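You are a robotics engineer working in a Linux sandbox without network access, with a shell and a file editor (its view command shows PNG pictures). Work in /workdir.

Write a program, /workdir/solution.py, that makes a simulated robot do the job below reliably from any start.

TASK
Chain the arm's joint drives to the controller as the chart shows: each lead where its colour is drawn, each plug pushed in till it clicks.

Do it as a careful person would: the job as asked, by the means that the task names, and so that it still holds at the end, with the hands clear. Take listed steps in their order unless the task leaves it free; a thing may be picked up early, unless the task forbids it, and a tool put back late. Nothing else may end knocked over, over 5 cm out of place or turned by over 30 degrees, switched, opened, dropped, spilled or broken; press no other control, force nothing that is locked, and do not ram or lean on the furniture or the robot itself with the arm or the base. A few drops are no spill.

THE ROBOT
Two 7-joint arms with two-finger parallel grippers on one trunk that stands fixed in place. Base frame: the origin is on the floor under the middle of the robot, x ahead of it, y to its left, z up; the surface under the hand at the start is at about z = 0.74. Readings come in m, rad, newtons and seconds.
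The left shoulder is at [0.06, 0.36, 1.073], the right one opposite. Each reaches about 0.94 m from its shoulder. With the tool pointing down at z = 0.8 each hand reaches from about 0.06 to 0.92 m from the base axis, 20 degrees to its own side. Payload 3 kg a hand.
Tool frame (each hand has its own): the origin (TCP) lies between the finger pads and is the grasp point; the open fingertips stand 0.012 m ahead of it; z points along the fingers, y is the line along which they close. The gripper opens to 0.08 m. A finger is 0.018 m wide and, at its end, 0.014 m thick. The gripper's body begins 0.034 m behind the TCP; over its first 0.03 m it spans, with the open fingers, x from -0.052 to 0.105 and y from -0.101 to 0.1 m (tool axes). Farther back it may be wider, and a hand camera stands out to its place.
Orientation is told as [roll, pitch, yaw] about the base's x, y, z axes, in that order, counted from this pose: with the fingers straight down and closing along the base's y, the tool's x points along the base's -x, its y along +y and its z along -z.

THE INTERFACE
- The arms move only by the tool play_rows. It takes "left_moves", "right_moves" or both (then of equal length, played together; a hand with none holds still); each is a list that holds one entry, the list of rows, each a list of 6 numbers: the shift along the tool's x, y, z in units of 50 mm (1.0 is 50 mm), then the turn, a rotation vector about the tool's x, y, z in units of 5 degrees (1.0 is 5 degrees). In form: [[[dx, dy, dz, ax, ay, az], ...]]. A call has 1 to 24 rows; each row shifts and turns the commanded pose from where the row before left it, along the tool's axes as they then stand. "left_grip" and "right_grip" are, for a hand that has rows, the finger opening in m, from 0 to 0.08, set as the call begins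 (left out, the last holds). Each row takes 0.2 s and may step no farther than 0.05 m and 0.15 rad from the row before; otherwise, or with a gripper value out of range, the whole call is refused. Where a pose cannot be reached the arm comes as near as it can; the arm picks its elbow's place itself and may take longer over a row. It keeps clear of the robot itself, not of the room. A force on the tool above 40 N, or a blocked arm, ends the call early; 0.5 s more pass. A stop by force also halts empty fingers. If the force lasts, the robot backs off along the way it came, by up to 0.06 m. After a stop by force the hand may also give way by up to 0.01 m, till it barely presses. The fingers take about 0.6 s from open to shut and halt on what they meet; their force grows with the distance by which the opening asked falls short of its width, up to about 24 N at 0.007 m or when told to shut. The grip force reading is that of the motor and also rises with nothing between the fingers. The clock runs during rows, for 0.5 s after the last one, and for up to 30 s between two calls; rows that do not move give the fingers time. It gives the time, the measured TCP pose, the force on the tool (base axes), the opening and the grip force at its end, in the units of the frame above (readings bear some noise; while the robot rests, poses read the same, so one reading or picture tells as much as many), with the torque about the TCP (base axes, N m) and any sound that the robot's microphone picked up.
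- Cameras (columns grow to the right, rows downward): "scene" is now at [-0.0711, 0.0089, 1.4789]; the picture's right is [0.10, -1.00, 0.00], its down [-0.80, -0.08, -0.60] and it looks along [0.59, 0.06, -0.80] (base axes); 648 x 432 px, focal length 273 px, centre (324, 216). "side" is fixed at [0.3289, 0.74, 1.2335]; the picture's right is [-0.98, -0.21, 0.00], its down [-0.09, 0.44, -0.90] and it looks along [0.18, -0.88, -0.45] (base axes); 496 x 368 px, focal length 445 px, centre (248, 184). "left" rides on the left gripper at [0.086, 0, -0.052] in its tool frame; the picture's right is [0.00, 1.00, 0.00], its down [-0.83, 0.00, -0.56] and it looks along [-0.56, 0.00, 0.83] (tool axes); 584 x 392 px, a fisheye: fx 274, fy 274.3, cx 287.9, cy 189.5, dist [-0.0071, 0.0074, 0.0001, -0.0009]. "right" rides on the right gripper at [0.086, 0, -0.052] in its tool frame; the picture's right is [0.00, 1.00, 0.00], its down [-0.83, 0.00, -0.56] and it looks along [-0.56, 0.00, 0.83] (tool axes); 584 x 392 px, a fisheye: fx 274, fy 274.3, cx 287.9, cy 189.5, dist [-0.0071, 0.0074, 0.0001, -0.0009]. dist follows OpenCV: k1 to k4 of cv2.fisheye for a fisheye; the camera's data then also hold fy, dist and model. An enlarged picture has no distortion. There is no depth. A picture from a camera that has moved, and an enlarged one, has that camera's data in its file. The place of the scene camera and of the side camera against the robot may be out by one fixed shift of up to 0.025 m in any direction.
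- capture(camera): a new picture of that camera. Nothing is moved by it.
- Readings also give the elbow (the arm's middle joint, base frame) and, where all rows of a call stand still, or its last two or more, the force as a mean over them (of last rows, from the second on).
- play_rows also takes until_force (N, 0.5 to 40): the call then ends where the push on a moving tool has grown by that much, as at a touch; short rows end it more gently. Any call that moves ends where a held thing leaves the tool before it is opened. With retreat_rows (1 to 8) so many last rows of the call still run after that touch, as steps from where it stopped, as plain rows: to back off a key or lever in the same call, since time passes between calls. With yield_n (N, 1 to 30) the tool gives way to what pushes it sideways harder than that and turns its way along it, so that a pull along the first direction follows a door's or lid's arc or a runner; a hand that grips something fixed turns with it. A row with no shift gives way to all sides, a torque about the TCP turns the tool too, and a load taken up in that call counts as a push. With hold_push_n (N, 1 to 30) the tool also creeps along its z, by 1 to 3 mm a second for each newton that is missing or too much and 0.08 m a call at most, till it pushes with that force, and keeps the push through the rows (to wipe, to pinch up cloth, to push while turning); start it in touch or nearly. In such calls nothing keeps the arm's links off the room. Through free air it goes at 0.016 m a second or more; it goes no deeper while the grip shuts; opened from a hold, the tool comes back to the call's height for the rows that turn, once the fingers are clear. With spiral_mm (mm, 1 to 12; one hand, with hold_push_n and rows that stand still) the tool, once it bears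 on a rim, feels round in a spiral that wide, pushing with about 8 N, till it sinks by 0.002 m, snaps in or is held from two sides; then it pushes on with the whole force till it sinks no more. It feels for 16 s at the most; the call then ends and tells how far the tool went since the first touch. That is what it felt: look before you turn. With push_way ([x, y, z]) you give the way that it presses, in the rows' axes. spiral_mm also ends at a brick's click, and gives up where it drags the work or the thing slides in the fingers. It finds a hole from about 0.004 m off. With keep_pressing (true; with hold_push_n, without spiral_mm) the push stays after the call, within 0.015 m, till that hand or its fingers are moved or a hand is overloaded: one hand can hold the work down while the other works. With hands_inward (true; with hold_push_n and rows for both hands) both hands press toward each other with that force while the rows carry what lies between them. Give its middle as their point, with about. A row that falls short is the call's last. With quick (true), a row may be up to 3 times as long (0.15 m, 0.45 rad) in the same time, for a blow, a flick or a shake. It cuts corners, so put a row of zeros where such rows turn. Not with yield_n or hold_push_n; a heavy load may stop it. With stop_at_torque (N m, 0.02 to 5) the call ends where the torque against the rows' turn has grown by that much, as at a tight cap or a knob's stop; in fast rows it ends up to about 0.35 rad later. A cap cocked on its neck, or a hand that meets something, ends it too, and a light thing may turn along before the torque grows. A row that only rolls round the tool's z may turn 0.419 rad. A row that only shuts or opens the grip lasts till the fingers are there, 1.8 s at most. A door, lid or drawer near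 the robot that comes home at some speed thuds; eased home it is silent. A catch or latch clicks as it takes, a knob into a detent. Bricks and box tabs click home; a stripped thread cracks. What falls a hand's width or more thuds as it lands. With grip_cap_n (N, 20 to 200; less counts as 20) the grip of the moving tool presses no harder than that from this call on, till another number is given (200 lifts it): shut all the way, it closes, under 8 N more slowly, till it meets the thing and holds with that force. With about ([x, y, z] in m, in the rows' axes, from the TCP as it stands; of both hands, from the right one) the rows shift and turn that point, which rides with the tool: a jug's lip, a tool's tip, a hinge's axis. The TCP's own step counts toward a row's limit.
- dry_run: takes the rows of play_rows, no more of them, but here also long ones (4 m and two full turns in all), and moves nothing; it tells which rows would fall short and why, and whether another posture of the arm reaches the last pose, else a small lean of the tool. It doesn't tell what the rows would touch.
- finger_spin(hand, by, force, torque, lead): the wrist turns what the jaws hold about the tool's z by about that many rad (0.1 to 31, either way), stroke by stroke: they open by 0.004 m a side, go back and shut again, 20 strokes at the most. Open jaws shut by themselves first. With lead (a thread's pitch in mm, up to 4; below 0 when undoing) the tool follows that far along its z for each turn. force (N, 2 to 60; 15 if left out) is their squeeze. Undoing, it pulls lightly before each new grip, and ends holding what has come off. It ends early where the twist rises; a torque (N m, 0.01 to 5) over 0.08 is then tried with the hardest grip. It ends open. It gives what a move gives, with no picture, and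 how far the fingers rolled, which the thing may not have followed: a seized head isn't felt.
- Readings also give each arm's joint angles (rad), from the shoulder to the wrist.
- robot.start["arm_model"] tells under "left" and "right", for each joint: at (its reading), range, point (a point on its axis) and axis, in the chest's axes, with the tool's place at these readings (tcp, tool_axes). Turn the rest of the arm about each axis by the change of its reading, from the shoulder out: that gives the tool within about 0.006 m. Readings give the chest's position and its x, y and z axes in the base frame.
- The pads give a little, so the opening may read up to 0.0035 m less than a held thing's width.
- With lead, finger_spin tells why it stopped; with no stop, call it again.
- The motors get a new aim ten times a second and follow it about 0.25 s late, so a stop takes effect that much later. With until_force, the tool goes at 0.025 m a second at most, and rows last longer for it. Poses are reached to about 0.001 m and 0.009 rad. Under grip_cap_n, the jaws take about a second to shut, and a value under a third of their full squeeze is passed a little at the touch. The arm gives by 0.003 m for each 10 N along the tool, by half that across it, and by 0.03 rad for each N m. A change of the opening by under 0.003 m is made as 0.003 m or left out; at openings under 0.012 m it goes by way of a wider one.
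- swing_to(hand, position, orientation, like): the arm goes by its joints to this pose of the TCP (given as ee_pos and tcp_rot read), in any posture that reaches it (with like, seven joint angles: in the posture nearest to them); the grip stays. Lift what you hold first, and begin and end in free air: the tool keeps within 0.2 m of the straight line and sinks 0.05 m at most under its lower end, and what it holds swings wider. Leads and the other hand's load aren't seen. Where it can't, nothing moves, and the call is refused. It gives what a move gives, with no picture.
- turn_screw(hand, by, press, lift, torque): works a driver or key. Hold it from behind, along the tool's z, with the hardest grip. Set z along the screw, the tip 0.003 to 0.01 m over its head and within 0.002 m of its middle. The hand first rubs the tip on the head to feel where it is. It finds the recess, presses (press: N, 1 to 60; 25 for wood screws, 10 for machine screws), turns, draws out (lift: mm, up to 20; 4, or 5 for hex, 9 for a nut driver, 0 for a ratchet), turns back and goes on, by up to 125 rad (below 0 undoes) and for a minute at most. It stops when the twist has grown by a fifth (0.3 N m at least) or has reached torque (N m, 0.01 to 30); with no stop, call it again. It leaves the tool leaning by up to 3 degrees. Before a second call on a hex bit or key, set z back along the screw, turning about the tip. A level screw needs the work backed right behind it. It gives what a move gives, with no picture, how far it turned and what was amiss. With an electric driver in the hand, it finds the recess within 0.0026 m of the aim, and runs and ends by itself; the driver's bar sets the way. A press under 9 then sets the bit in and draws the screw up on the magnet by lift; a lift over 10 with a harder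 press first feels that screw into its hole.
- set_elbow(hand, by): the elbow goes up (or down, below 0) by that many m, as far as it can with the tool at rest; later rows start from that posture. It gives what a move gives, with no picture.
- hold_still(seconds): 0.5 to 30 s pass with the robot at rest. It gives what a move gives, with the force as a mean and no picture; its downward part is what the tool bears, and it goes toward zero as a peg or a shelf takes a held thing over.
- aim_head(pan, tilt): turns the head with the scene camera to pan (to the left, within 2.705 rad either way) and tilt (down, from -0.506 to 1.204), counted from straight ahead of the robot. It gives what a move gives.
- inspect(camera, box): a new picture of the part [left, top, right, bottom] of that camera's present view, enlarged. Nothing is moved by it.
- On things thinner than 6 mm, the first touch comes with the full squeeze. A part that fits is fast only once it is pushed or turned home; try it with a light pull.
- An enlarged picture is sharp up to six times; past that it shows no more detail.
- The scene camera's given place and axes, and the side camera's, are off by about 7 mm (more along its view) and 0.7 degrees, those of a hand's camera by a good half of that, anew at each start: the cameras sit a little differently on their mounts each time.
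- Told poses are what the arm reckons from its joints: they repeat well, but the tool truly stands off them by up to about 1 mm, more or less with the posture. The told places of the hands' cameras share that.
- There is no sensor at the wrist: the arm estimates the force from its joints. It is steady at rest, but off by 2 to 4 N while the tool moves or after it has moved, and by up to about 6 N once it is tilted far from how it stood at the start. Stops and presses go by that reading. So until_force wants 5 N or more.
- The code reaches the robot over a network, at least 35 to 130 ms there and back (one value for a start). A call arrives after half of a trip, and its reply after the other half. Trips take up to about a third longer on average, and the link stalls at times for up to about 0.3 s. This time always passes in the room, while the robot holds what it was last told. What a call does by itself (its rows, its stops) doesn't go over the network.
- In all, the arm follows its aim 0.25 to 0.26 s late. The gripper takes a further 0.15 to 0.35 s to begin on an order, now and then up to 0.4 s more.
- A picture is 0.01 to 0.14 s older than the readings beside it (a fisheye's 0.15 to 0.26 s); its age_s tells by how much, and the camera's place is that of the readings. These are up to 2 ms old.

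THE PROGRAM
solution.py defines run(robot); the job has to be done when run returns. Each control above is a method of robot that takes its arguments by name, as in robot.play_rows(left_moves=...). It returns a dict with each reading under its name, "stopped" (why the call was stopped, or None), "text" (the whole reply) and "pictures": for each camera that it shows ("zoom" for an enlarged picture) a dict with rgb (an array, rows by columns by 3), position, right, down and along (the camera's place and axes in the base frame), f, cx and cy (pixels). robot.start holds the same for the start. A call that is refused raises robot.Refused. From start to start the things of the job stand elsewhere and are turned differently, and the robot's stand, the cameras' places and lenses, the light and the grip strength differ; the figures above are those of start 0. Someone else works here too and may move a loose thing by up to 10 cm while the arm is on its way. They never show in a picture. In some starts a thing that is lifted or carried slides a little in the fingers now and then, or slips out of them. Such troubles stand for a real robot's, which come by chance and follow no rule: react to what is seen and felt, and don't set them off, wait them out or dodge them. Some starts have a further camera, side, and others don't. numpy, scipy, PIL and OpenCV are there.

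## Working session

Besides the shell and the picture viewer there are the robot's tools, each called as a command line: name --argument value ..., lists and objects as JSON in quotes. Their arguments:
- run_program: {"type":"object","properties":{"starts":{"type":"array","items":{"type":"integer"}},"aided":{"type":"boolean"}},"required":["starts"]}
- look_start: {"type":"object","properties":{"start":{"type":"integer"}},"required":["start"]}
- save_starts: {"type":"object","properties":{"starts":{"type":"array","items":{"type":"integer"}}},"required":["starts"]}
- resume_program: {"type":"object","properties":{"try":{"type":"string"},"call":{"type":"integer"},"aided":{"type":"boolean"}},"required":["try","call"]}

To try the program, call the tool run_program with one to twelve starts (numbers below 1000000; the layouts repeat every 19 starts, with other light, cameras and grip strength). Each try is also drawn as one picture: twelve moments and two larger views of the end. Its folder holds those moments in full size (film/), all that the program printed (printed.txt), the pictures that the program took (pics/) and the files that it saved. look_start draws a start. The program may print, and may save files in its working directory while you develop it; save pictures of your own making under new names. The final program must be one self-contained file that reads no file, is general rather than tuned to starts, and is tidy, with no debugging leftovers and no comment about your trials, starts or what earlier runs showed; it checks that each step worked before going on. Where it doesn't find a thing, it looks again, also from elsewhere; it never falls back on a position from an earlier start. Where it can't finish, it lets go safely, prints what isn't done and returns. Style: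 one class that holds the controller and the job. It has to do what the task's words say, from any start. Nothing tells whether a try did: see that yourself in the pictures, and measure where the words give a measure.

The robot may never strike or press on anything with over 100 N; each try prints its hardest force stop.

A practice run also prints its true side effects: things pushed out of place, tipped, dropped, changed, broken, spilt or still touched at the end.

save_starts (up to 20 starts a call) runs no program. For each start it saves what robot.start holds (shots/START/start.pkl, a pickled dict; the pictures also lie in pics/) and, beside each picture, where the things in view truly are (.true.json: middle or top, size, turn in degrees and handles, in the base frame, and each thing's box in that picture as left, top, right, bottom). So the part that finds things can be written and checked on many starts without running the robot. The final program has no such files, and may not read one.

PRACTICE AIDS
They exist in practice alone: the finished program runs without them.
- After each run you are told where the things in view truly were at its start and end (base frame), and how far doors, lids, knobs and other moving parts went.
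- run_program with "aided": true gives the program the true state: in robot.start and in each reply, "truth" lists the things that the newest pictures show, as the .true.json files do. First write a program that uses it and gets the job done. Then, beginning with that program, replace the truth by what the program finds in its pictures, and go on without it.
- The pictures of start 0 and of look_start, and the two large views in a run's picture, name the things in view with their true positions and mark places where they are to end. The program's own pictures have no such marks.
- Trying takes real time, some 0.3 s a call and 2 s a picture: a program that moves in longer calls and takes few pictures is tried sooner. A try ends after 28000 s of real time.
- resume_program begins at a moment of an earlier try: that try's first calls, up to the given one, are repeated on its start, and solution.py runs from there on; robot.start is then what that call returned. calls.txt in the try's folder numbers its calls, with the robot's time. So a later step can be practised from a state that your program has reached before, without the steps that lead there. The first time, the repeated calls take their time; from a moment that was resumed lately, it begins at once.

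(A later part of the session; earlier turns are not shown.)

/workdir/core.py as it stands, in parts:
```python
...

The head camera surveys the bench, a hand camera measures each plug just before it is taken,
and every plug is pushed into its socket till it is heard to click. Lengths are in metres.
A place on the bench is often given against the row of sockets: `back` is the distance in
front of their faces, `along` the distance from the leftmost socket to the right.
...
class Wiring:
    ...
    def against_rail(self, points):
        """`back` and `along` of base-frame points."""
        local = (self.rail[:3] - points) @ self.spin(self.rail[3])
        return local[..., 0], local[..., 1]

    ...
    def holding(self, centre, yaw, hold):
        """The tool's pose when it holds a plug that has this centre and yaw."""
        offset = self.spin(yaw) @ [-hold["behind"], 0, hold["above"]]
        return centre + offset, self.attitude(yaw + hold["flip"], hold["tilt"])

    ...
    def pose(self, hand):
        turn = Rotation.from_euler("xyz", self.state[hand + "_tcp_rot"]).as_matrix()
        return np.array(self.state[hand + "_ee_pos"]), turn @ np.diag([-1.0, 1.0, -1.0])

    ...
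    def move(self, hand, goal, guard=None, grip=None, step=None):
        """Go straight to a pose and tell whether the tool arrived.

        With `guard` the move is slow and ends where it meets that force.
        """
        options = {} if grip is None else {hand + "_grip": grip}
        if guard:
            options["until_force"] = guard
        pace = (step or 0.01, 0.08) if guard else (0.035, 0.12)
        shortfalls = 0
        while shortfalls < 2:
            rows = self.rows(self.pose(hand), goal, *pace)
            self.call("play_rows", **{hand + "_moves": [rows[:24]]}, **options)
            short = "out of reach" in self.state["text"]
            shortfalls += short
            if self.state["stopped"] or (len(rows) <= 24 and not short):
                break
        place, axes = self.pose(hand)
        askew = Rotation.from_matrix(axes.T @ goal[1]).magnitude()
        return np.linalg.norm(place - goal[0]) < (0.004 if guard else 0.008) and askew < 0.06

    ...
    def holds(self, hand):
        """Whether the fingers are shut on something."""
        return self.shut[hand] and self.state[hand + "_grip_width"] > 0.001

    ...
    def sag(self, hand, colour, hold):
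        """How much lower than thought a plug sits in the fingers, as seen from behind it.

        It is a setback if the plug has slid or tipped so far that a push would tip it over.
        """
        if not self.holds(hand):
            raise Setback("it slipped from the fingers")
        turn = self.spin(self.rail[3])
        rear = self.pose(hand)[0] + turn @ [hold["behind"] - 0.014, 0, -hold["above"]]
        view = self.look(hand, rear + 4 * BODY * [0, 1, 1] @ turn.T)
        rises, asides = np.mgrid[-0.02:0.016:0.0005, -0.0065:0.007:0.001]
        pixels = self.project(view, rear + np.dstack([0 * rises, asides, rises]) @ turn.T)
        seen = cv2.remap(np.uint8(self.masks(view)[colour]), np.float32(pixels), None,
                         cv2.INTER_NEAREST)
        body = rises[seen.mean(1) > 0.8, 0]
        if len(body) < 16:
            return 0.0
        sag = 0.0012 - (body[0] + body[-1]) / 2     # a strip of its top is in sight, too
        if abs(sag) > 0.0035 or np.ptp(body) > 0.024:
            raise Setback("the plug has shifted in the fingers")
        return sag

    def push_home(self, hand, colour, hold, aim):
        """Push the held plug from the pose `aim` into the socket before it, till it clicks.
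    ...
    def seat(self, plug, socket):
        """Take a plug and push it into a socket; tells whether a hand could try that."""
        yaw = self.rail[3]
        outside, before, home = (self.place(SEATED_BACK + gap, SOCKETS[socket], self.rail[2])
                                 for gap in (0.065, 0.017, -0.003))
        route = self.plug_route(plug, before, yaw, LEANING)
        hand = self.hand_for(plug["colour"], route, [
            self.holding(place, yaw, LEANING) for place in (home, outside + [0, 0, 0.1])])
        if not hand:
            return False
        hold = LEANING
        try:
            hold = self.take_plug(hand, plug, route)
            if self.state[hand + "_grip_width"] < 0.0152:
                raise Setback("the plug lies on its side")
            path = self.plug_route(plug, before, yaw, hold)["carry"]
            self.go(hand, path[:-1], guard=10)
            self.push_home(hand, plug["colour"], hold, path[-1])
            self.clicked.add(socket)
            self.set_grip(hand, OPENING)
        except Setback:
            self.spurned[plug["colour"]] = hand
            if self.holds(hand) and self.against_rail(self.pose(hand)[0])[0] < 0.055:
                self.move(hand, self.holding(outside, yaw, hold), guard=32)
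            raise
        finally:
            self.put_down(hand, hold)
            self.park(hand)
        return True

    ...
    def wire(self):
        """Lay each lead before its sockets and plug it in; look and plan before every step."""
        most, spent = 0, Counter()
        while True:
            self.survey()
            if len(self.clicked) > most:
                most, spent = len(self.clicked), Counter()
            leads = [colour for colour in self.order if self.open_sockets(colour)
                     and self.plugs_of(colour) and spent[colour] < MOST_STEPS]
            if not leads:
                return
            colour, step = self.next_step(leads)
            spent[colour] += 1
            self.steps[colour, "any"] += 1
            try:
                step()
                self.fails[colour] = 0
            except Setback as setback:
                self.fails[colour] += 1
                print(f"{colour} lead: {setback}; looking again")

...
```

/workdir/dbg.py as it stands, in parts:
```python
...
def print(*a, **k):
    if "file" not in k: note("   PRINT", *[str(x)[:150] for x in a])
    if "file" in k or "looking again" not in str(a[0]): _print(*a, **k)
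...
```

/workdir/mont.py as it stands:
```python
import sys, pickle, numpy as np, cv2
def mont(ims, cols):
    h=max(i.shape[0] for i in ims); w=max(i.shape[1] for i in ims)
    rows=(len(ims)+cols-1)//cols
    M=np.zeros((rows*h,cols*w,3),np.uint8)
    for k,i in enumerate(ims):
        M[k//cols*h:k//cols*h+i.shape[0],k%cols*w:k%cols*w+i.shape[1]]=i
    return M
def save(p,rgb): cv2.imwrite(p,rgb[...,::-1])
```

run_program --starts '[41005,2,7,9,13,16]'

```text
start 41005: the program ran to its end; ended at 988 s after 606 calls; force stops 0; side effects: none; picture: runs/040_start41005/film.png
truly, at the start (base frame, m): network lead middle [0.287, 0.016, 0.743]; network plug middle [0.387, 0.05, 0.747], turned -95.0 degrees; network plug middle [0.379, -0.034, 0.747], turned -95.0 degrees; network lead middle [0.367, 0.325, 0.743]; network plug middle [0.467, 0.358, 0.747], turned -95.0 degrees; network plug middle [0.46, 0.275, 0.747], turned -95.0 degrees; network lead middle [0.328, -0.162, 0.743]; network plug middle [0.419, -0.109, 0.747], turned -83.0 degrees; network plug middle [0.429, -0.192, 0.747], turned -83.0 degrees; network lead middle [0.367, 0.137, 0.743]; network plug middle [0.462, 0.182, 0.747], turned -88.0 degrees; network plug middle [0.465, 0.098, 0.747], turned -88.0 degrees; wiring chart middle [0.725, 0.089, 0.873], turned -93.0 degrees
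truly, at the end (base frame, m): network lead middle [0.401, 0.338, 0.761]; network plug middle [0.496, 0.388, 0.774], turned -90.0 degrees; network plug middle [0.496, 0.287, 0.774], turned -91.0 degrees; network lead middle [0.401, 0.192, 0.76]; network plug middle [0.496, 0.243, 0.774], turned -90.0 degrees; network plug middle [0.496, 0.142, 0.774], turned -90.0 degrees; network lead middle [0.4, 0.048, 0.762]; network plug middle [0.496, 0.098, 0.774], turned -90.0 degrees; network plug middle [0.494, -0.003, 0.775], turned -90.0 degrees; network lead middle [0.402, -0.097, 0.759]; network plug middle [0.496, -0.047, 0.774], turned -90.0 degrees; network plug middle [0.496, -0.148, 0.774], turned -90.0 degrees
All leads are plugged in.

start 2: the program ran to its end; ended at 961 s after 600 calls; force stops 0; side effects: none; picture: runs/040_start2/film.png
truly, at the start (base frame, m): network lead middle [0.539, -0.009, 0.743]; network plug middle [0.643, -0.026, 0.747], turned -123.0 degrees; network plug middle [0.597, -0.097, 0.747], turned -123.0 degrees; network lead middle [0.49, 0.29, 0.743]; network plug middle [0.595, 0.279, 0.747], turned -119.0 degrees; network plug middle [0.554, 0.206, 0.747], turned -119.0 degrees; network lead middle [0.422, -0.065, 0.743]; network plug middle [0.528, -0.068, 0.747], turned -115.0 degrees; network plug middle [0.492, -0.144, 0.747], turned -115.0 degrees; network lead middle [0.541, 0.132, 0.743]; network plug middle [0.645, 0.121, 0.747], turned -120.0 degrees; network plug middle [0.604, 0.047, 0.747], turned -120.0 degrees
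truly, at the end (base frame, m): network lead middle [0.601, 0.238, 0.761]; network plug middle [0.696, 0.288, 0.775], turned -90.0 degrees; network plug middle [0.696, 0.187, 0.774], turned -90.0 degrees; network lead middle [0.601, 0.092, 0.76]; network plug middle [0.696, 0.143, 0.774], turned -90.0 degrees; network plug middle [0.696, 0.042, 0.774], turned -89.0 degrees; network lead middle [0.601, -0.053, 0.761]; network plug middle [0.696, -0.002, 0.774], turned -89.0 degrees; network plug middle [0.696, -0.103, 0.774], turned -90.0 degrees; network lead middle [0.601, -0.197, 0.761]; network plug middle [0.696, -0.147, 0.774], turned -90.0 degrees; network plug middle [0.696, -0.248, 0.775], turned -90.0 degrees
All leads are plugged in.

start 7: the program ran to its end; ended at 1224 s after 695 calls; force stops 1, the hardest at 40 N; side effects: none; picture: runs/040_start7/film.png
truly, at the start (base frame, m): network lead middle [0.316, -0.072, 0.743]; network plug middle [0.421, -0.078, 0.747], turned -117.0 degrees; network plug middle [0.383, -0.153, 0.747], turned -117.0 degrees; network lead middle [0.309, 0.253, 0.743]; network plug middle [0.408, 0.289, 0.747], turned -94.0 degrees; network plug middle [0.403, 0.205, 0.747], turned -94.0 degrees; network lead middle [0.352, -0.344, 0.743]; network plug middle [0.42, -0.263, 0.747], turned -64.0 degrees; network plug middle [0.457, -0.338, 0.747], turned -64.0 degrees; network lead middle [0.305, 0.107, 0.743]; network plug middle [0.409, 0.098, 0.747], turned -118.0 degrees; network plug middle [0.369, 0.024, 0.747], turned -118.0 degrees; wiring chart middle [0.753, 0.037, 0.873], turned -79.0 degrees
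truly, at the end (base frame, m): network lead middle [0.401, 0.188, 0.76]; network plug middle [0.496, 0.238, 0.774], turned -90.0 degrees; network plug middle [0.496, 0.137, 0.774], turned -90.0 degrees; network lead middle [0.401, 0.043, 0.76]; network plug middle [0.496, 0.093, 0.774], turned -90.0 degrees; network plug middle [0.496, -0.008, 0.774], turned -90.0 degrees; network lead middle [0.401, -0.102, 0.761]; network plug middle [0.495, -0.052, 0.775], turned -91.0 degrees; network plug middle [0.496, -0.153, 0.774], turned -90.0 degrees; network lead middle [0.401, -0.247, 0.762]; network plug middle [0.496, -0.197, 0.774], turned -90.0 degrees; network plug middle [0.495, -0.298, 0.774], turned -90.0 degrees
All leads are plugged in.

start 9: the program ran to its end; ended at 888 s after 527 calls; force stops 0; side effects: none; picture: runs/040_start9/film.png
truly, at the start (base frame, m): network lead middle [0.459, -0.121, 0.743]; network plug middle [0.557, -0.084, 0.747], turned -92.0 degrees; network plug middle [0.553, -0.168, 0.747], turned -93.0 degrees; network lead middle [0.354, 0.021, 0.743]; network plug middle [0.452, 0.061, 0.748], turned -91.0 degrees; network plug middle [0.45, -0.023, 0.747], turned -91.0 degrees; network lead middle [0.383, -0.176, 0.745]; network plug middle [0.485, -0.151, 0.748], turned -101.0 degrees; network plug middle [0.47, -0.234, 0.747], turned -99.0 degrees; network lead middle [0.463, 0.066, 0.743]; network plug middle [0.552, 0.122, 0.747], turned -81.0 degrees; network plug middle [0.565, 0.039, 0.747], turned -81.0 degrees; wiring chart middle [0.871, -0.056, 0.873], turned -85.0 degrees
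truly, at the end (base frame, m): network lead middle [0.501, 0.138, 0.761]; network plug middle [0.596, 0.188, 0.775], turned -90.0 degrees; network plug middle [0.596, 0.087, 0.774], turned -90.0 degrees; network lead middle [0.501, -0.008, 0.759]; network plug middle [0.596, 0.043, 0.774], turned -89.0 degrees; network plug middle [0.596, -0.058, 0.774], turned -90.0 degrees; network lead middle [0.502, -0.152, 0.76]; network plug middle [0.596, -0.102, 0.774], turned -90.0 degrees; network plug middle [0.596, -0.203, 0.774], turned -90.0 degrees; network lead middle [0.502, -0.297, 0.761]; network plug middle [0.596, -0.247, 0.774], turned -90.0 degrees; network plug middle [0.596, -0.348, 0.774], turned -90.0 degrees
All leads are plugged in.

start 13: the program ran to its end; ended at 941 s after 574 calls; force stops 0; side effects: none; picture: runs/040_start13/film.png
truly, at the start (base frame, m): network lead middle [0.455, 0.057, 0.745]; network plug middle [0.553, 0.094, 0.747], turned -93.0 degrees; network plug middle [0.549, 0.01, 0.747], turned -93.0 degrees; network lead middle [0.466, 0.267, 0.743]; network plug middle [0.551, 0.329, 0.747], turned -77.0 degrees; network plug middle [0.57, 0.248, 0.747], turned -77.0 degrees; network lead middle [0.423, -0.215, 0.743]; network plug middle [0.522, -0.18, 0.747], turned -94.0 degrees; network plug middle [0.516, -0.264, 0.747], turned -94.0 degrees; network lead middle [0.477, 0.082, 0.743]; network plug middle [0.562, 0.137, 0.747], turned -84.0 degrees; network plug middle [0.583, 0.053, 0.747], turned -82.0 degrees; wiring chart middle [0.864, 0.07, 0.873], turned -94.0 degrees
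truly, at the end (base frame, m): network lead middle [0.552, 0.238, 0.759]; network plug middle [0.646, 0.288, 0.774], turned -90.0 degrees; network plug middle [0.646, 0.187, 0.774], turned -90.0 degrees; network lead middle [0.552, 0.093, 0.759]; network plug middle [0.646, 0.143, 0.774], turned -90.0 degrees; network plug middle [0.646, 0.042, 0.774], turned -90.0 degrees; network lead middle [0.551, -0.053, 0.76]; network plug middle [0.646, -0.002, 0.774], turned -90.0 degrees; network plug middle [0.646, -0.103, 0.774], turned -90.0 degrees; network lead middle [0.552, -0.197, 0.759]; network plug middle [0.646, -0.147, 0.774], turned -90.0 degrees; network plug middle [0.646, -0.248, 0.774], turned -90.0 degrees
All leads are plugged in.

start 16: the program ran to its end; ended at 918 s after 547 calls; force stops 0; side effects: none; picture: runs/040_start16/film.png
truly, at the start (base frame, m): network lead middle [0.395, -0.09, 0.743]; network plug middle [0.455, -0.004, 0.747], turned -59.0 degrees; network plug middle [0.499, -0.075, 0.747], turned -59.0 degrees; network lead middle [0.355, 0.241, 0.743]; network plug middle [0.455, 0.275, 0.747], turned -95.0 degrees; network plug middle [0.447, 0.191, 0.747], turned -95.0 degrees; network lead middle [0.399, -0.263, 0.743]; network plug middle [0.463, -0.179, 0.747], turned -61.0 degrees; network plug middle [0.503, -0.253, 0.747], turned -61.0 degrees; network lead middle [0.405, 0.081, 0.743]; network plug middle [0.489, 0.144, 0.747], turned -76.0 degrees; network plug middle [0.509, 0.063, 0.747], turned -76.0 degrees; wiring chart middle [0.757, 0.137, 0.873], turned -94.0 degrees
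truly, at the end (base frame, m): network lead middle [0.451, 0.238, 0.76]; network plug middle [0.546, 0.288, 0.774], turned -90.0 degrees; network plug middle [0.546, 0.187, 0.774], turned -90.0 degrees; network lead middle [0.451, 0.093, 0.76]; network plug middle [0.546, 0.143, 0.774], turned -90.0 degrees; network plug middle [0.546, 0.042, 0.774], turned -90.0 degrees; network lead middle [0.451, -0.053, 0.761]; network plug middle [0.546, -0.002, 0.774], turned -90.0 degrees; network plug middle [0.546, -0.103, 0.775], turned -89.0 degrees; network lead middle [0.452, -0.197, 0.761]; network plug middle [0.546, -0.147, 0.774], turned -90.0 degrees; network plug middle [0.546, -0.248, 0.775], turned -90.0 degrees
All leads are plugged in.
```

```bash
cd /workdir && f() { grep -E "FAULT|SHED|SHIFT|PRINT|sag|push|miss|   ! |SEAT" $1 | grep -v "heard=snap None" | sed -e 's/; looking again//; s/ w 0\.01/ w/; s/play_rows//; s/ q[0-9]*)/)/; s/FAULT/F/; s/the plug has shifted in the fingers/SHIFTED/' | cut -c1-135 | tr -s ' ' | tr '\n' ';'; echo; echo; }; f runs/040_start41005/notes.txt; f runs/040_start7/notes.txt; grep -h "SHED\|miss" runs/040_start{2,9,13,16}/notes.txt | cut -c1-60 | sort | uniq -c | sort -rn | head -20
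```

```text
 SEAT B(84,240 y1) in 3; F up 6.1 aft 1.2; push False 2.3s back 45.0 along -0.2 z +9.0 w59; ! t=187.9 heard=None stopped in row 3 (right hand): the force on the tool changed by as much as was asked; the commanded pose now l; miss right [0.418 0.143 0.758] err [1.1 0.3 5.3] {'guard': 6} [0.796, 0.7, 0.175, 1.957, -1.197, 0.506, 1.995]; PRINT blue lead: SHIFTED; SEAT B(77,241 y1) in 3; sag -0.3; ! t=225.5 heard=snap stopped in row 6 (left hand): it sank and bears again, or is held from two sides; the commanded pose is now th; push True 7.6s back 30.0 along +3.1 z +8.9 w64; SEAT B(61,137 y18) in 2; F up 8.3 aft 2.8; push False 2.3s back 45.0 along +0.7 z +10.2 w58; ! t=265.9 heard=None stopped in row 3 (left hand): the force on the tool changed by as much as was asked; the commanded pose now li; miss left [0.419 0.244 0.759] err [-0.5 -0.2 7.1] {'guard': 6} [-1.178, -1.066, 2.1, 2.676, 2.314, 0.583, -1.038]; PRINT blue lead: SHIFTED; SEAT B(62,134 y25) in 2; sag -0.3; ! t=303.0 heard=snap stopped in row 6 (right hand): it sank and bears again, or is held from two sides; the commanded pose is now t; push True 6.6s back 28.1 along +1.1 z +9.4 w62; SEAT Y(89,-1 y3) in 0; F up 8.2 aft 0.4; push False 2.3s back 45.2 along +0.9 z +9.5 w58; ! t=405.2 heard=None stopped in row 3 (left hand): the force on the tool changed by as much as was asked; the commanded pose now li; miss left [0.419 0.389 0.758] err [-0.5 -0.2 6.9] {'guard': 6} [-1.717, -0.836, 2.084, 2.737, 2.409, 0.648, -1.731]; PRINT yellow lead: SHIFTED; SEAT Y(75,0 y1) in 0; sag 0.9; ! t=443.5 heard=snap stopped in row 6 (left hand): it sank and bears again, or is held from two sides; the commanded pose is now th; push True 8.3s back 30.4 along -1.0 z +9.9 w62; SEAT Y(59,104 y-18) in 1; F up 2.7 aft 2.0; sag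 2.2; ! t=481.0 heard=snap stopped in row 6 (right hand): it sank and bears again, or is held from two sides; the commanded pose is now t; push True 6.7s back 28.3 along +0.9 z +12.5 w62; SEAT R(84,285 y3) in 4; sag 0.2; ! t=577.5 heard=snap stopped in row 6 (right hand): it sank and bears again, or is held from two sides; the commanded pose is now t; push True 7.0s back 28.4 along +0.9 z +9.9 w62; SEAT R(60,391 y-18) in 5; F up 5.4 aft 2.3; push False 2.3s back 45.0 along +0.6 z +9.0 w59; ! t=613.6 heard=None stopped in row 3 (right hand): the force on the tool changed by as much as was asked; the commanded pose now l; miss right [ 0.419 -0.002 0.757] err [0.2 0.1 5.9] {'guard': 6} [1.536, 0.679, -0.749, 2.414, -0.749, -0.108, 1.724]; PRINT red lead: SHIFTED; SEAT R(67,397 y-27) in 5; sag 0.9; ! t=654.2 heard=snap stopped in row 6 (left hand): it sank and bears again, or is held from two sides; the commanded pose is now th; push True 9.0s back 32.3 along +1.9 z +9.3 w64; SEAT G(91,431 y3) in 6; F up 5.2 aft -2.6; push False 2.2s back 45.4 along +0.2 z +9.1 w62; ! t=749.5 heard=None stopped in row 3 (left hand): the force on the tool changed by as much as was asked; the commanded pose now li; miss left [ 0.418 -0.045 0.757] err [ 0.2 -1.4 3.8] {'guard': 6} [1.501, 0.682, -0.635, 2.314, -0.609, 0.0, 1.635]; PRINT green lead: SHIFTED; SEAT G(80,434 y0) in 6; sag -0.3; ! t=788.3 heard=snap stopped in row 6 (right hand): it sank and bears again, or is held from two sides; the commanded pose is now t; push True 7.8s back 28.7 along +1.2 z +9.9 w62; SEAT G(66,544 y-21) in 7; F up 6.5 aft 2.1; push False 2.2s back 45.3 along +0.3 z +9.9 w58; ! t=825.8 heard=None stopped in row 3 (right hand): the force on the tool changed by as much as was asked; the commanded pose now l; miss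 right [ 0.42 -0.146 0.758] err [ 0.7 -0.2 6.7] {'guard': 6} [-1.778, -0.62, 2.471, 2.761, -0.07, -0.443, 0.909]; PRINT green lead: SHIFTED; SEAT G(62,544 y-24) in 7; sag 0.4; ! t=862.9 heard=snap stopped in row 6 (left hand): it sank and bears again, or is held from two sides; the commanded pose is now th; push True 8.3s back 30.6 along +1.8 z +9.2 w62; SHED left yellow True; SHED left green True; SHED left blue True; SHED right yellow True; SHED right green True; SHED right blue True; PRINT All leads are plugged in.;

 SEAT B(83,239 y1) in 3; F up 6.9 aft -0.6; push False 2.4s back 45.2 along +0.1 z +8.8 w57; ! t=262.3 heard=None stopped in row 3 (left hand): the force on the tool changed by as much as was asked; the commanded pose now li; miss left [ 0.417 -0.007 0.758] err [-0.8 -0.4 5.8] {'guard': 6} [1.564, 0.679, -0.73, 2.423, -0.572, -0.091, 1.588]; PRINT blue lead: SHIFTED; SEAT B(79,245 y1) in 3; sag -0.1; ! t=304.8 heard=snap stopped in row 6 (right hand): it sank and bears again, or is held from two sides; the commanded pose is now t; push True 9.8s back 28.0 along +0.5 z +9.5 w61; SEAT B(69,130 y23) in 2; F up 4.5 aft 1.2; sag 3.2; ! t=345.0 heard=snap stopped in row 6 (right hand): it sank and bears again, or is held from two sides; the commanded pose is now t; push True 7.3s back 29.4 along +0.0 z +14.1 w61; SEAT Y(91,99 y-2) in 1; sag -0.5; ! t=572.9 heard=snap stopped in row 6 (right hand): it sank and bears again, or is held from two sides; the commanded pose is now t; push True 6.8s back 28.1 along +0.3 z +10.2 w61; SEAT Y(71,-10 y26) in 0; F up 5.2 aft 2.3; push False 2.5s back 43.9 along -0.1 z +9.1 w59; ! t=612.4 heard=None stopped in row 3 (right hand): the force on the tool changed by as much as was asked; the commanded pose now l; PRINT yellow lead: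 SHIFTED; SEAT Y(70,-6 y25) in 0; sag -0.0; ! t=653.3 heard=snap stopped in row 6 (left hand): it sank and bears again, or is held from two sides; the commanded pose is now th; push True 7.9s back 29.1 along +0.5 z +9.8 w61; SEAT G(91,538 y-2) in 7; F up 5.4 aft 1.2; ! t=684.2 heard=None stopped in row 3 (left hand): the held thing left the tool; the commanded pose is now the measured one ; PRINT green lead: it slipped from the fingers; SEAT G(85,537 y-2) in 7; sag -0.3; ! t=723.8 heard=snap stopped in row 6 (right hand): it sank and bears again, or is held from two sides; the commanded pose is now t; push True 8.7s back 28.3 along +1.1 z +10.3 w61; SEAT G(72,422 y24) in 6; F up 4.4 aft 3.0; ! t=742.3 heard=None None SHORT; ! t=743.2 heard=None None SHORT; miss right [ 0.422 -0.191 0.769] err [ 1.3 0.3 17.9] {'guard': 8} [0.422, 0.419, 0.009, 2.861, -0.009, -0.579, -0.021]; PRINT green lead: the arm fell short; SEAT G(73,422 y25) in 6; sag -0.3; ! t=781.5 heard=snap stopped in row 6 (left hand): it sank and bears again, or is held from two sides; the commanded pose is now th; push True 7.3s back 27.9 along +0.9 z +9.5 w61; SEAT R(85,289 y3) in 4; F up 6.2 aft 2.2; push False 2.6s back 45.3 along -0.5 z +8.8 w57; ! t=889.4 heard=None stopped in row 3 (left hand): the force on the tool changed by as much as was asked; the commanded pose now li; miss left [ 0.418 -0.051 0.757] err [-0.7 -0.6 5.6] {'guard': 6} [1.267, 0.613, -0.442, 2.239, -1.058, 0.122, 1.976]; PRINT red lead: SHIFTED; SEAT R(69,388 y-8) in 5; ! t=909.5 heard=None None SHORT; sag -0.5; ! t=931.6 heard=snap stopped in row 6 (right hand): it sank and bears again, or is held from two sides; the commanded pose is now t; push True 8.3s back 28.6 along +0.3 z +10.0 w61; SEAT R(60,284 y20) in 4; F up 7.1 aft -0.7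; push False 2.4s back 43.9 along +1.1 z +9.0 w58; ! t=974.7 heard=None stopped in row 3 (right hand): the force on the tool changed by as much as was asked; the commanded pose now l; miss right [ 0.417 -0.05 0.757] err [ 0. -0.5 6.1] {'guard': 6} [-0.531, 1.044, 1.14, 2.452, -2.028, 1.072, 2.07]; PRINT red lead: SHIFTED; SEAT R(66,277 y28) in 4; ! t=1005.3 heard=None stopped in row 1 (left hand): the force on the tool passed its limit at 40 N (the readings are from after the; push False 2.4s back 44.9 along -0.5 z +8.6 w68; ! t=1019.0 heard=None stopped in row 3 (left hand): the force on the tool changed by as much as was asked; the commanded pose now l; miss left [ 0.417 -0.052 0.757] err [0.7 0.6 5.8] {'guard': 6} [1.539, 0.691, -0.648, 2.314, -0.506, 0.016, 1.566]; PRINT red lead: SHIFTED; SHIFT R(63,281 y25) to [ 80. 290.]; SEAT R(64,283 y25) in 4; F up 3.3 aft 0.3; sag 2.7; ! t=1095.5 heard=snap stopped in row 6 (right hand): it sank and bears again, or is held from two sides; the commanded pose is now ; push True 7.6s back 28.7 along -0.2 z +13.7 w61; SHED left yellow True; SHED left green True; SHED left blue True; SHED right yellow True; SHED right green True; SHED right blue True; PRINT All leads are plugged in.;

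      4  SHED right yellow True
      4  SHED right green True
      4  SHED right blue True
      4  SHED left yellow True
      4  SHED left green True
      4  SHED left blue True
      1    miss right [0.467 0.042 0.758] err [-0.2  0.1  6. ] {'gua
      1    miss right [ 0.618 -0.004  0.757] err [-0.3  0.1  7.1] {'
      1    miss right [ 0.617 -0.251  0.758] err [0.5 1.3 7. ] {'gua
      1    miss right [ 0.569 -0.003  0.758] err [0.2 0.4 4.4] {'gua
      1    miss right [ 0.518 -0.101  0.757] err [-0.1 -0.7  5.6] {'
      1    miss right [ 0.468 -0.103  0.758] err [-0.6 -0.4  5.6] {'
      1    miss left [0.617 0.186 0.758] err [ 0.4 -0.2  7.6] {'guar
      1    miss left [0.568 0.288 0.758] err [-0.6  0.4  5.8] {'guar
      1    miss left [0.568 0.142 0.757] err [ 0.1 -0.2  5.4] {'guar
      1    miss left [ 0.618 -0.104  0.758] err [-0.2  0.   6.5] {'g
      1    miss left [ 0.569 -0.104  0.757] err [-0.7 -0.2  5.4] {'g
      1    miss left [ 0.519 -0.1    0.757] err [-0.5 -0.6  5. ] {'g
      1    miss left [ 0.466 -0.002  0.758] err [-1.  -0.5  5.6] {'g
```

```bash
cd /workdir && grep "spiral_mm" runs/040_start41005/calls.log | grep -o "clock: [0-9.]*\|tool went since the first touch: [^|]*\|heard: [a-z]*" | paste - - - ; grep -c "heard" runs/040_start41005/calls.log; grep -h "heard=" runs/0{27,32,33,40}*/notes.txt | grep -o "heard=[a-zA-Z, ]*\( stopped\| None\)" | sort | uniq -c; grep -A3 "clock: 654.2" runs/040_start41005/calls.log | grep -o "^[0-9]* [a-z_]* {[^}]*}\|left_ee_pos: [^|]*\|left_wrist_force: [^|]*" | paste - - - | cut -c1-260
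grep -B2 -A3 "clock: 1005.3" runs/040_start7/calls.log | grep -o "^[0-9]* [a-z_]* {[^}]*}\|left_ee_pos: [^|]*\|left_wrist_force: [^|]*\|left_grip_width: [^|]*" | paste - - - - | cut -c1-220; grep -B4 "t=1005.3" runs/040_start7/notes.txt | cut -c1-200
python - <<'EOF'
import glob,cv2
from mont import mont
z=sorted(glob.glob('/workdir/runs/040_start41005/pics/*_zoom.png'))
a=cv2.imread(z[-2]); a=cv2.resize(a[:int(a.shape[0]*0.55)],None,fx=1000/a.shape[1],fy=1000/a.shape[1])
import re
L=[l for l in open('/workdir/runs/040_start7/calls.log') if l.split()[1]=='inspect' or 'clock: 1005.3' in l]
k=[i for i,l in enumerate(L) if 'clock: 1005.3' in l][0]
z7=sorted(glob.glob('/workdir/runs/040_start7/pics/*_zoom.png'))
ims=[cv2.resize(cv2.imread(z7[i]),(333,333)) for i in (k-3,k-1,k)]
cv2.imwrite('/workdir/view/f.png',mont([a,mont(ims,3)],1))
EOF
```

```text
clock: 225.5	tool went since the first touch: [0.012, -0.0025, 0.0006] 	clock: 303.0
tool went since the first touch: [0.0105, -0.0003, 0.0005] 	clock: 443.5	tool went since the first touch: [0.0124, 0.0007, -0.0015] 
clock: 481.0	tool went since the first touch: [0.0108, -0.0004, 0.001] 	clock: 577.5
tool went since the first touch: [0.0103, 0.0002, 0.0006] 	clock: 654.2	tool went since the first touch: [0.0112, -0.0017, -0.0009] 
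clock: 788.3	tool went since the first touch: [0.0122, -0.0017, -0.0001] 	clock: 862.9
tool went since the first touch: [0.0126, -0.0008, -0.0004] 		
0
     13 heard=None None
     39 heard=None stopped
      6 heard=snap None
    218 heard=snap stopped
396 play_rows {'hold_push_n': 28, 'push_way': [-0.898794046299167, -2.1419767112512304e-19, 0.43837114678907746], 'left_moves': 6, 'spiral_mm': 5}	left_ee_pos: [0.4798, -0.0036, 0.7838] 	left_wrist_force: [-1.5, 2.5, -1.1] 
397 play_rows {'left_moves': 1, 'left_grip': 0.025}	left_ee_pos: [0.4798, -0.0036, 0.7839] 	left_wrist_force: [-0.8, 3.0, 0.4] 
398 play_rows {'left_moves': 2}	left_ee_pos: [0.463, -0.0034, 0.8227] 	left_wrist_force: [1.8, 2.6, -0.4] 
399 play_rows {'left_moves': 5}	left_ee_pos: [0.3918, -0.0036, 0.9797] 	left_wrist_force: [-1.3, 1.6, 1.4] 
555 play_rows {'left_moves': 4, 'until_force': 8}	left_ee_pos: [0.4306, -0.0456, 0.7647] 	left_wrist_force: [-1.6, -0.8, -1.1] 	left_grip_width: 0.0248 
556 play_rows {'left_moves': 5, 'until_force': 8}	left_ee_pos: [0.4312, -0.0458, 0.7562] 	left_wrist_force: [-1.0, -0.8, -0.5] 	left_grip_width: 0.0248 
557 play_rows {'left_moves': 1, 'left_grip': 0.0}	left_ee_pos: [0.4313, -0.0455, 0.7562] 	left_wrist_force: [-0.8, -0.1, -1.1] 	left_grip_width: 0.0161 
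558 play_rows {'left_moves': 3, 'until_force': 10}	left_ee_pos: [0.4322, -0.045, 0.7766] 	left_wrist_force: [-1.9, -0.4, -2.5] 	left_grip_width: 0.0168 
559 play_rows {'left_moves': 4, 'until_force': 10}	left_ee_pos: [0.4149, -0.0449, 0.8038] 	left_wrist_force: [-0.9, -0.4, -3.6] 	left_grip_width: 0.0168 
560 play_rows {'left_moves': 7, 'until_force': 10}	left_ee_pos: [0.4373, -0.0515, 0.8037] 	left_wrist_force: [-1.4, -0.7, -0.2] 	left_grip_width: 0.0168 
   miss right [ 0.417 -0.05   0.757] err [ 0.  -0.5  6.1] {'guard': 6} [-0.531, 1.044, 1.14, 2.452, -2.028, 1.072, 2.07]
   PRINT red lead: the plug has shifted in the fingers; looking again
[990s real 1046s] clicked [0, 1, 2, 3, 5, 6, 7] filled [0, 1, 2, 3, 5, 6, 7] R(66,277 y28 q96)
 SEAT R(66,277 y28 q96) in 4
   ! play_rows t=1005.3 heard=None stopped in row 1 (left hand): the force on the tool passed its limit at 40 N (the readings are from after the stop); the commanded pose is now the mea 
```

View /workdir/view/f.png

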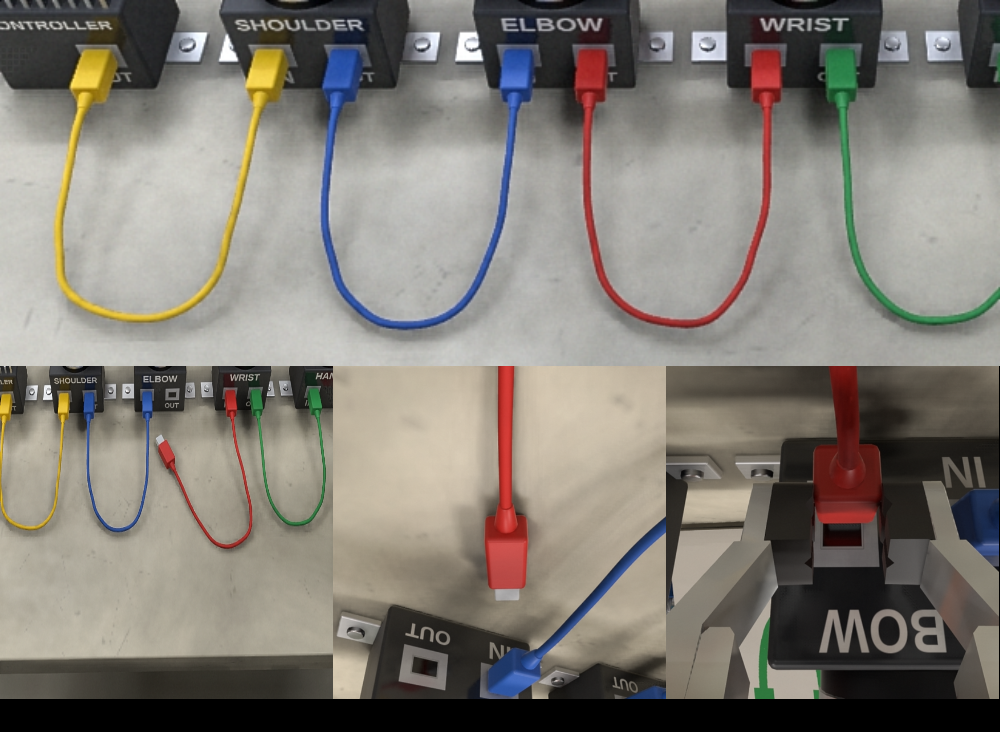

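```bash
cd /workdir && grep -n " 654.2 s" runs/040_start41005/calls.txt; cat > solution.py <<'EOF'
import numpy as np
from scipy.spatial.transform import Rotation
def run(robot):
    s = robot.start; hand = "left"
    axes = Rotation.from_euler("xyz", s[hand + "_tcp_rot"]).as_matrix() @ np.diag([-1.0, 1.0, -1.0])
    way = np.array([1.0, 0, 0]) @ axes
    def show(tag, r):
        h = robot.hold_still(seconds=0.6); p = np.array(h[hand + "_ee_pos"])
        t = robot.capture(camera=hand).get("truth") or []
        print(tag, r.get("heard"), p, h[hand + "_wrist_force"], [(q["centre"], q["tilt"]) for q in t if q["name"] == "network plug" and np.linalg.norm(q["centre"] - p) < 0.035])
    show("start", s)
    for k in range(3):
        show("pull 1mm", robot.play_rows(left_moves=[[[*(-way * 0.02), 0, 0, 0]]]))
    for n in (5, 5):
        show("press", robot.play_rows(left_moves=[[[0.0] * 6] * n], hold_push_n=20, push_way=way.tolist()))
    for k in range(14):
        r = robot.play_rows(left_moves=[[[*(-way * 0.02), 0, 0, 0]]]); show("pull 1mm", r)
        if r.get("heard"): break
EOF
```

```text
411:411 654.2 s play_rows
```

resume_program --try "040_start41005" --call 411 --aided true

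```text
start 41005: the program ran to its end; ended at 695 s after 59 calls; force stops 0; side effects: bus red lead b is still touched; picture: runs/041_start41005/film.png
truly, at the start (base frame, m): network lead middle [0.287, 0.016, 0.743]; network plug middle [0.387, 0.05, 0.747], turned -95.0 degrees; network plug middle [0.379, -0.034, 0.747], turned -95.0 degrees; network lead middle [0.367, 0.325, 0.743]; network plug middle [0.467, 0.358, 0.747], turned -95.0 degrees; network plug middle [0.46, 0.275, 0.747], turned -95.0 degrees; network lead middle [0.328, -0.162, 0.743]; network plug middle [0.419, -0.109, 0.747], turned -83.0 degrees; network plug middle [0.429, -0.192, 0.747], turned -83.0 degrees; network lead middle [0.367, 0.137, 0.743]; network plug middle [0.462, 0.182, 0.747], turned -88.0 degrees; network plug middle [0.465, 0.098, 0.747], turned -88.0 degrees; wiring chart middle [0.725, 0.089, 0.873], turned -93.0 degrees
truly, at the end (base frame, m): network lead middle [0.401, 0.338, 0.761]; network plug middle [0.496, 0.388, 0.774], turned -90.0 degrees; network plug middle [0.496, 0.287, 0.774], turned -91.0 degrees; network lead middle [0.401, 0.192, 0.76]; network plug middle [0.496, 0.243, 0.774], turned -90.0 degrees; network plug middle [0.496, 0.142, 0.774], turned -90.0 degrees; network lead middle [0.401, 0.048, 0.762]; network plug middle [0.496, 0.098, 0.774], turned -90.0 degrees; network plug middle [0.495, -0.003, 0.775], turned -90.0 degrees; network lead middle [0.35, 0.501, 0.743]; network plug middle [0.443, 0.558, 0.747], turned -86.0 degrees; network plug middle [0.449, 0.449, 0.747], turned -92.0 degrees; wiring chart middle [0.725, 0.089, 0.873], turned -93.0 degrees
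start snap [ 0.4797 -0.0037  0.7839] [-1.4, 3.1, -0.2] [([0.494, -0.003, 0.775], 87)]
pull 1mm None [ 0.4796 -0.0037  0.7839] [1.8, 2.6, -0.3] [([0.494, -0.003, 0.775], 87)]
pull 1mm None [ 0.4796 -0.0037  0.7839] [4.1, 1.8, -0.6] [([0.494, -0.003, 0.775], 87)]
pull 1mm None [ 0.4796 -0.0037  0.7839] [4.0, 2.0, -0.5] [([0.494, -0.003, 0.775], 87)]
press None [ 0.4798 -0.0039  0.7839] [-19.6, 8.8, 4.2] [([0.495, -0.003, 0.775], 87)]
press None [ 0.4799 -0.0039  0.7839] [-19.4, 8.9, 4.2] [([0.495, -0.003, 0.775], 87)]
pull 1mm None [ 0.48   -0.0039  0.784 ] [-17.5, 8.4, 3.7] [([0.495, -0.003, 0.775], 87)]
pull 1mm None [ 0.48   -0.0039  0.7839] [-15.3, 7.8, 3.2] [([0.495, -0.003, 0.775], 87)]
pull 1mm None [ 0.48   -0.0039  0.7839] [-13.0, 7.0, 2.8] [([0.495, -0.003, 0.775], 87)]
pull 1mm None [ 0.4801 -0.0039  0.7839] [-10.7, 6.3, 2.5] [([0.495, -0.003, 0.775], 87)]
pull 1mm None [ 0.4801 -0.0039  0.7839] [-7.9, 5.5, 1.9] [([0.495, -0.003, 0.775], 87)]
pull 1mm None [ 0.4801 -0.0039  0.7838] [-5.5, 4.8, 1.4] [([0.495, -0.003, 0.775], 87)]
pull 1mm None [ 0.4801 -0.0039  0.7838] [-3.5, 3.9, 0.9] [([0.495, -0.003, 0.775], 88)]
pull 1mm None [ 0.4801 -0.0039  0.7838] [-1.1, 3.2, 0.3] [([0.495, -0.003, 0.775], 88)]
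pull 1mm None [ 0.4801 -0.0039  0.7837] [1.9, 2.5, -0.1] [([0.495, -0.003, 0.775], 88)]
pull 1mm None [ 0.48   -0.0038  0.7837] [4.2, 1.8, -0.4] [([0.495, -0.003, 0.775], 88)]
pull 1mm None [ 0.48   -0.0038  0.7837] [6.5, 1.2, -0.9] [([0.495, -0.003, 0.775], 88)]
pull 1mm None [ 0.48   -0.0038  0.7837] [9.1, 0.6, -1.4] [([0.495, -0.003, 0.775], 88)]
pull 1mm None [ 0.4799 -0.0037  0.7836] [11.3, 0.1, -1.8] [([0.495, -0.003, 0.775], 88)]
pull 1mm None [ 0.4798 -0.0036  0.7836] [13.4, -0.5, -2.1] [([0.495, -0.003, 0.775], 88)]
```

```bash
cd /workdir && cat > patch10.py <<'EOF'
s=open('core.py').read()
old='''            if self.holds(hand) and self.against_rail(self.pose(hand)[0])[0] < 0.055:
                self.move(hand, self.holding(outside, yaw, hold), guard=32)
'''
assert s.count(old)==1; s=s.replace(old,'')
old='''            self.push_home(hand, plug["colour"], hold, path[-1])
'''
new='''            try:
                self.push_home(hand, plug["colour"], hold, path[-1])
            except Setback:
                if self.holds(hand):
                    self.move(hand, self.holding(outside, yaw, hold), guard=32)
                raise
'''
assert s.count(old)==1; s=s.replace(old,new)
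old='''The head camera surveys the bench, a hand camera measures each plug just before it is taken,
and every plug is pushed into its socket till it is heard to click. Lengths are in metres.
'''
new='''The head camera surveys the bench. A hand camera measures each plug before it is taken and again
in the fingers, and the plug is pushed in till it is heard to click. Lengths are in metres.
'''
assert s.count(old)==1; s=s.replace(old,new)
open('core.py','w').write(s)
EOF
python patch10.py && awk 'length>100' core.py; cp core.py core_v8.py && cp core.py solution.py && python -m pyflakes solution.py 2>&1 | head; python -c "import ast;ast.parse(open('/workdir/solution.py').read())"; diff core_v7.py core.py | grep "^>" | cut -c3- | sed -n '1,200p' | head -100
```

```text
python3.13: No module named pyflakes
The head camera surveys the bench. A hand camera measures each plug before it is taken and again
in the fingers, and the plug is pushed in till it is heard to click. Lengths are in metres.
        for _ in range(3):
            views = [self.look("scene", frame) for frame in frames]
            self.take_stock(views)
            lost = [colour for colour in self.order
                    if len(self.open_sockets(colour)) == 2 and not self.plugs_of(colour)]
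            if not any(self.shed(hand, colour) for colour, hand in product(lost, SIDES)):
                break
    def shed(self, hand, colour):
        """If a lead hangs on a hand's camera, tip the hand on its side so that it slides off.

        Tells whether that was done.
        """
        picture = self.call("capture", camera=hand)["pictures"][hand]
        if self.masks(self.view_of(hand, picture))[colour].mean() < 0.022:
            return False
        side = SIDES[hand]
        for aside in (0.11, 0.0, -0.1, -0.2):
            along = np.clip(SLOTS[self.home(colour)] + side * aside, 0.11, SOCKETS[-1] - 0.11)
            path = [(self.place(0.12, along, FREE_HEIGHT + 0.01),
                     self.attitude(self.rail[3] - side * np.pi / 2, tilt))
                    for tilt in np.radians([0, 55, 100, 55, 0])]
            if self.reaches(hand, path):
                for pose in path:
                    self.move(hand, pose)
                self.park(hand)
                return True
        return False

    def sag(self, hand, colour, hold):
        """How much lower than thought a plug sits in the fingers, as seen from behind it.

        It is a setback if the plug has slid or tipped so far that a push would tip it over.
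        """
        if not self.holds(hand):
            raise Setback("it slipped from the fingers")
        turn = self.spin(self.rail[3])
        rear = self.pose(hand)[0] + turn @ [hold["behind"] - 0.014, 0, -hold["above"]]
        view = self.look(hand, rear + 4 * BODY * [0, 1, 1] @ turn.T)
        rises, asides = np.mgrid[-0.02:0.016:0.0005, -0.0065:0.007:0.001]
        pixels = self.project(view, rear + np.dstack([0 * rises, asides, rises]) @ turn.T)
        seen = cv2.remap(np.uint8(self.masks(view)[colour]), np.float32(pixels), None,
                         cv2.INTER_NEAREST)
        body = rises[seen.mean(1) > 0.8, 0]
        if len(body) < 16:
            return 0.0
        sag = 0.0012 - (body[0] + body[-1]) / 2     # a strip of its top is in sight, too
        if abs(sag) > 0.0035 or np.ptp(body) > 0.024:
            raise Setback("the plug has shifted in the fingers")
        return sag

    def push_home(self, hand, colour, hold, aim):
        """Push the held plug from the pose `aim` into the socket before it, till it clicks.
        push = partial(self.call, "play_rows", hold_push_n=28, push_way=(inward @ aim[1]).tolist())
        self.move(hand, aim, guard=8)
        for spiral in (5, 8, 11):
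            sag = self.sag(hand, colour, hold)
            if self.against_rail(self.pose(hand)[0])[0] > 0.037:
                self.move(hand, (aim[0] + [0, 0, sag], aim[1]), guard=15)
                mouth = (0.028 * inward - [0, 0, hold["above"]]) @ aim[1]
                return
        raise Setback("the plug did not click")
            try:
                self.push_home(hand, plug["colour"], hold, path[-1])
            except Setback:
                if self.holds(hand):
                    self.move(hand, self.holding(outside, yaw, hold), guard=32)
                raise
```

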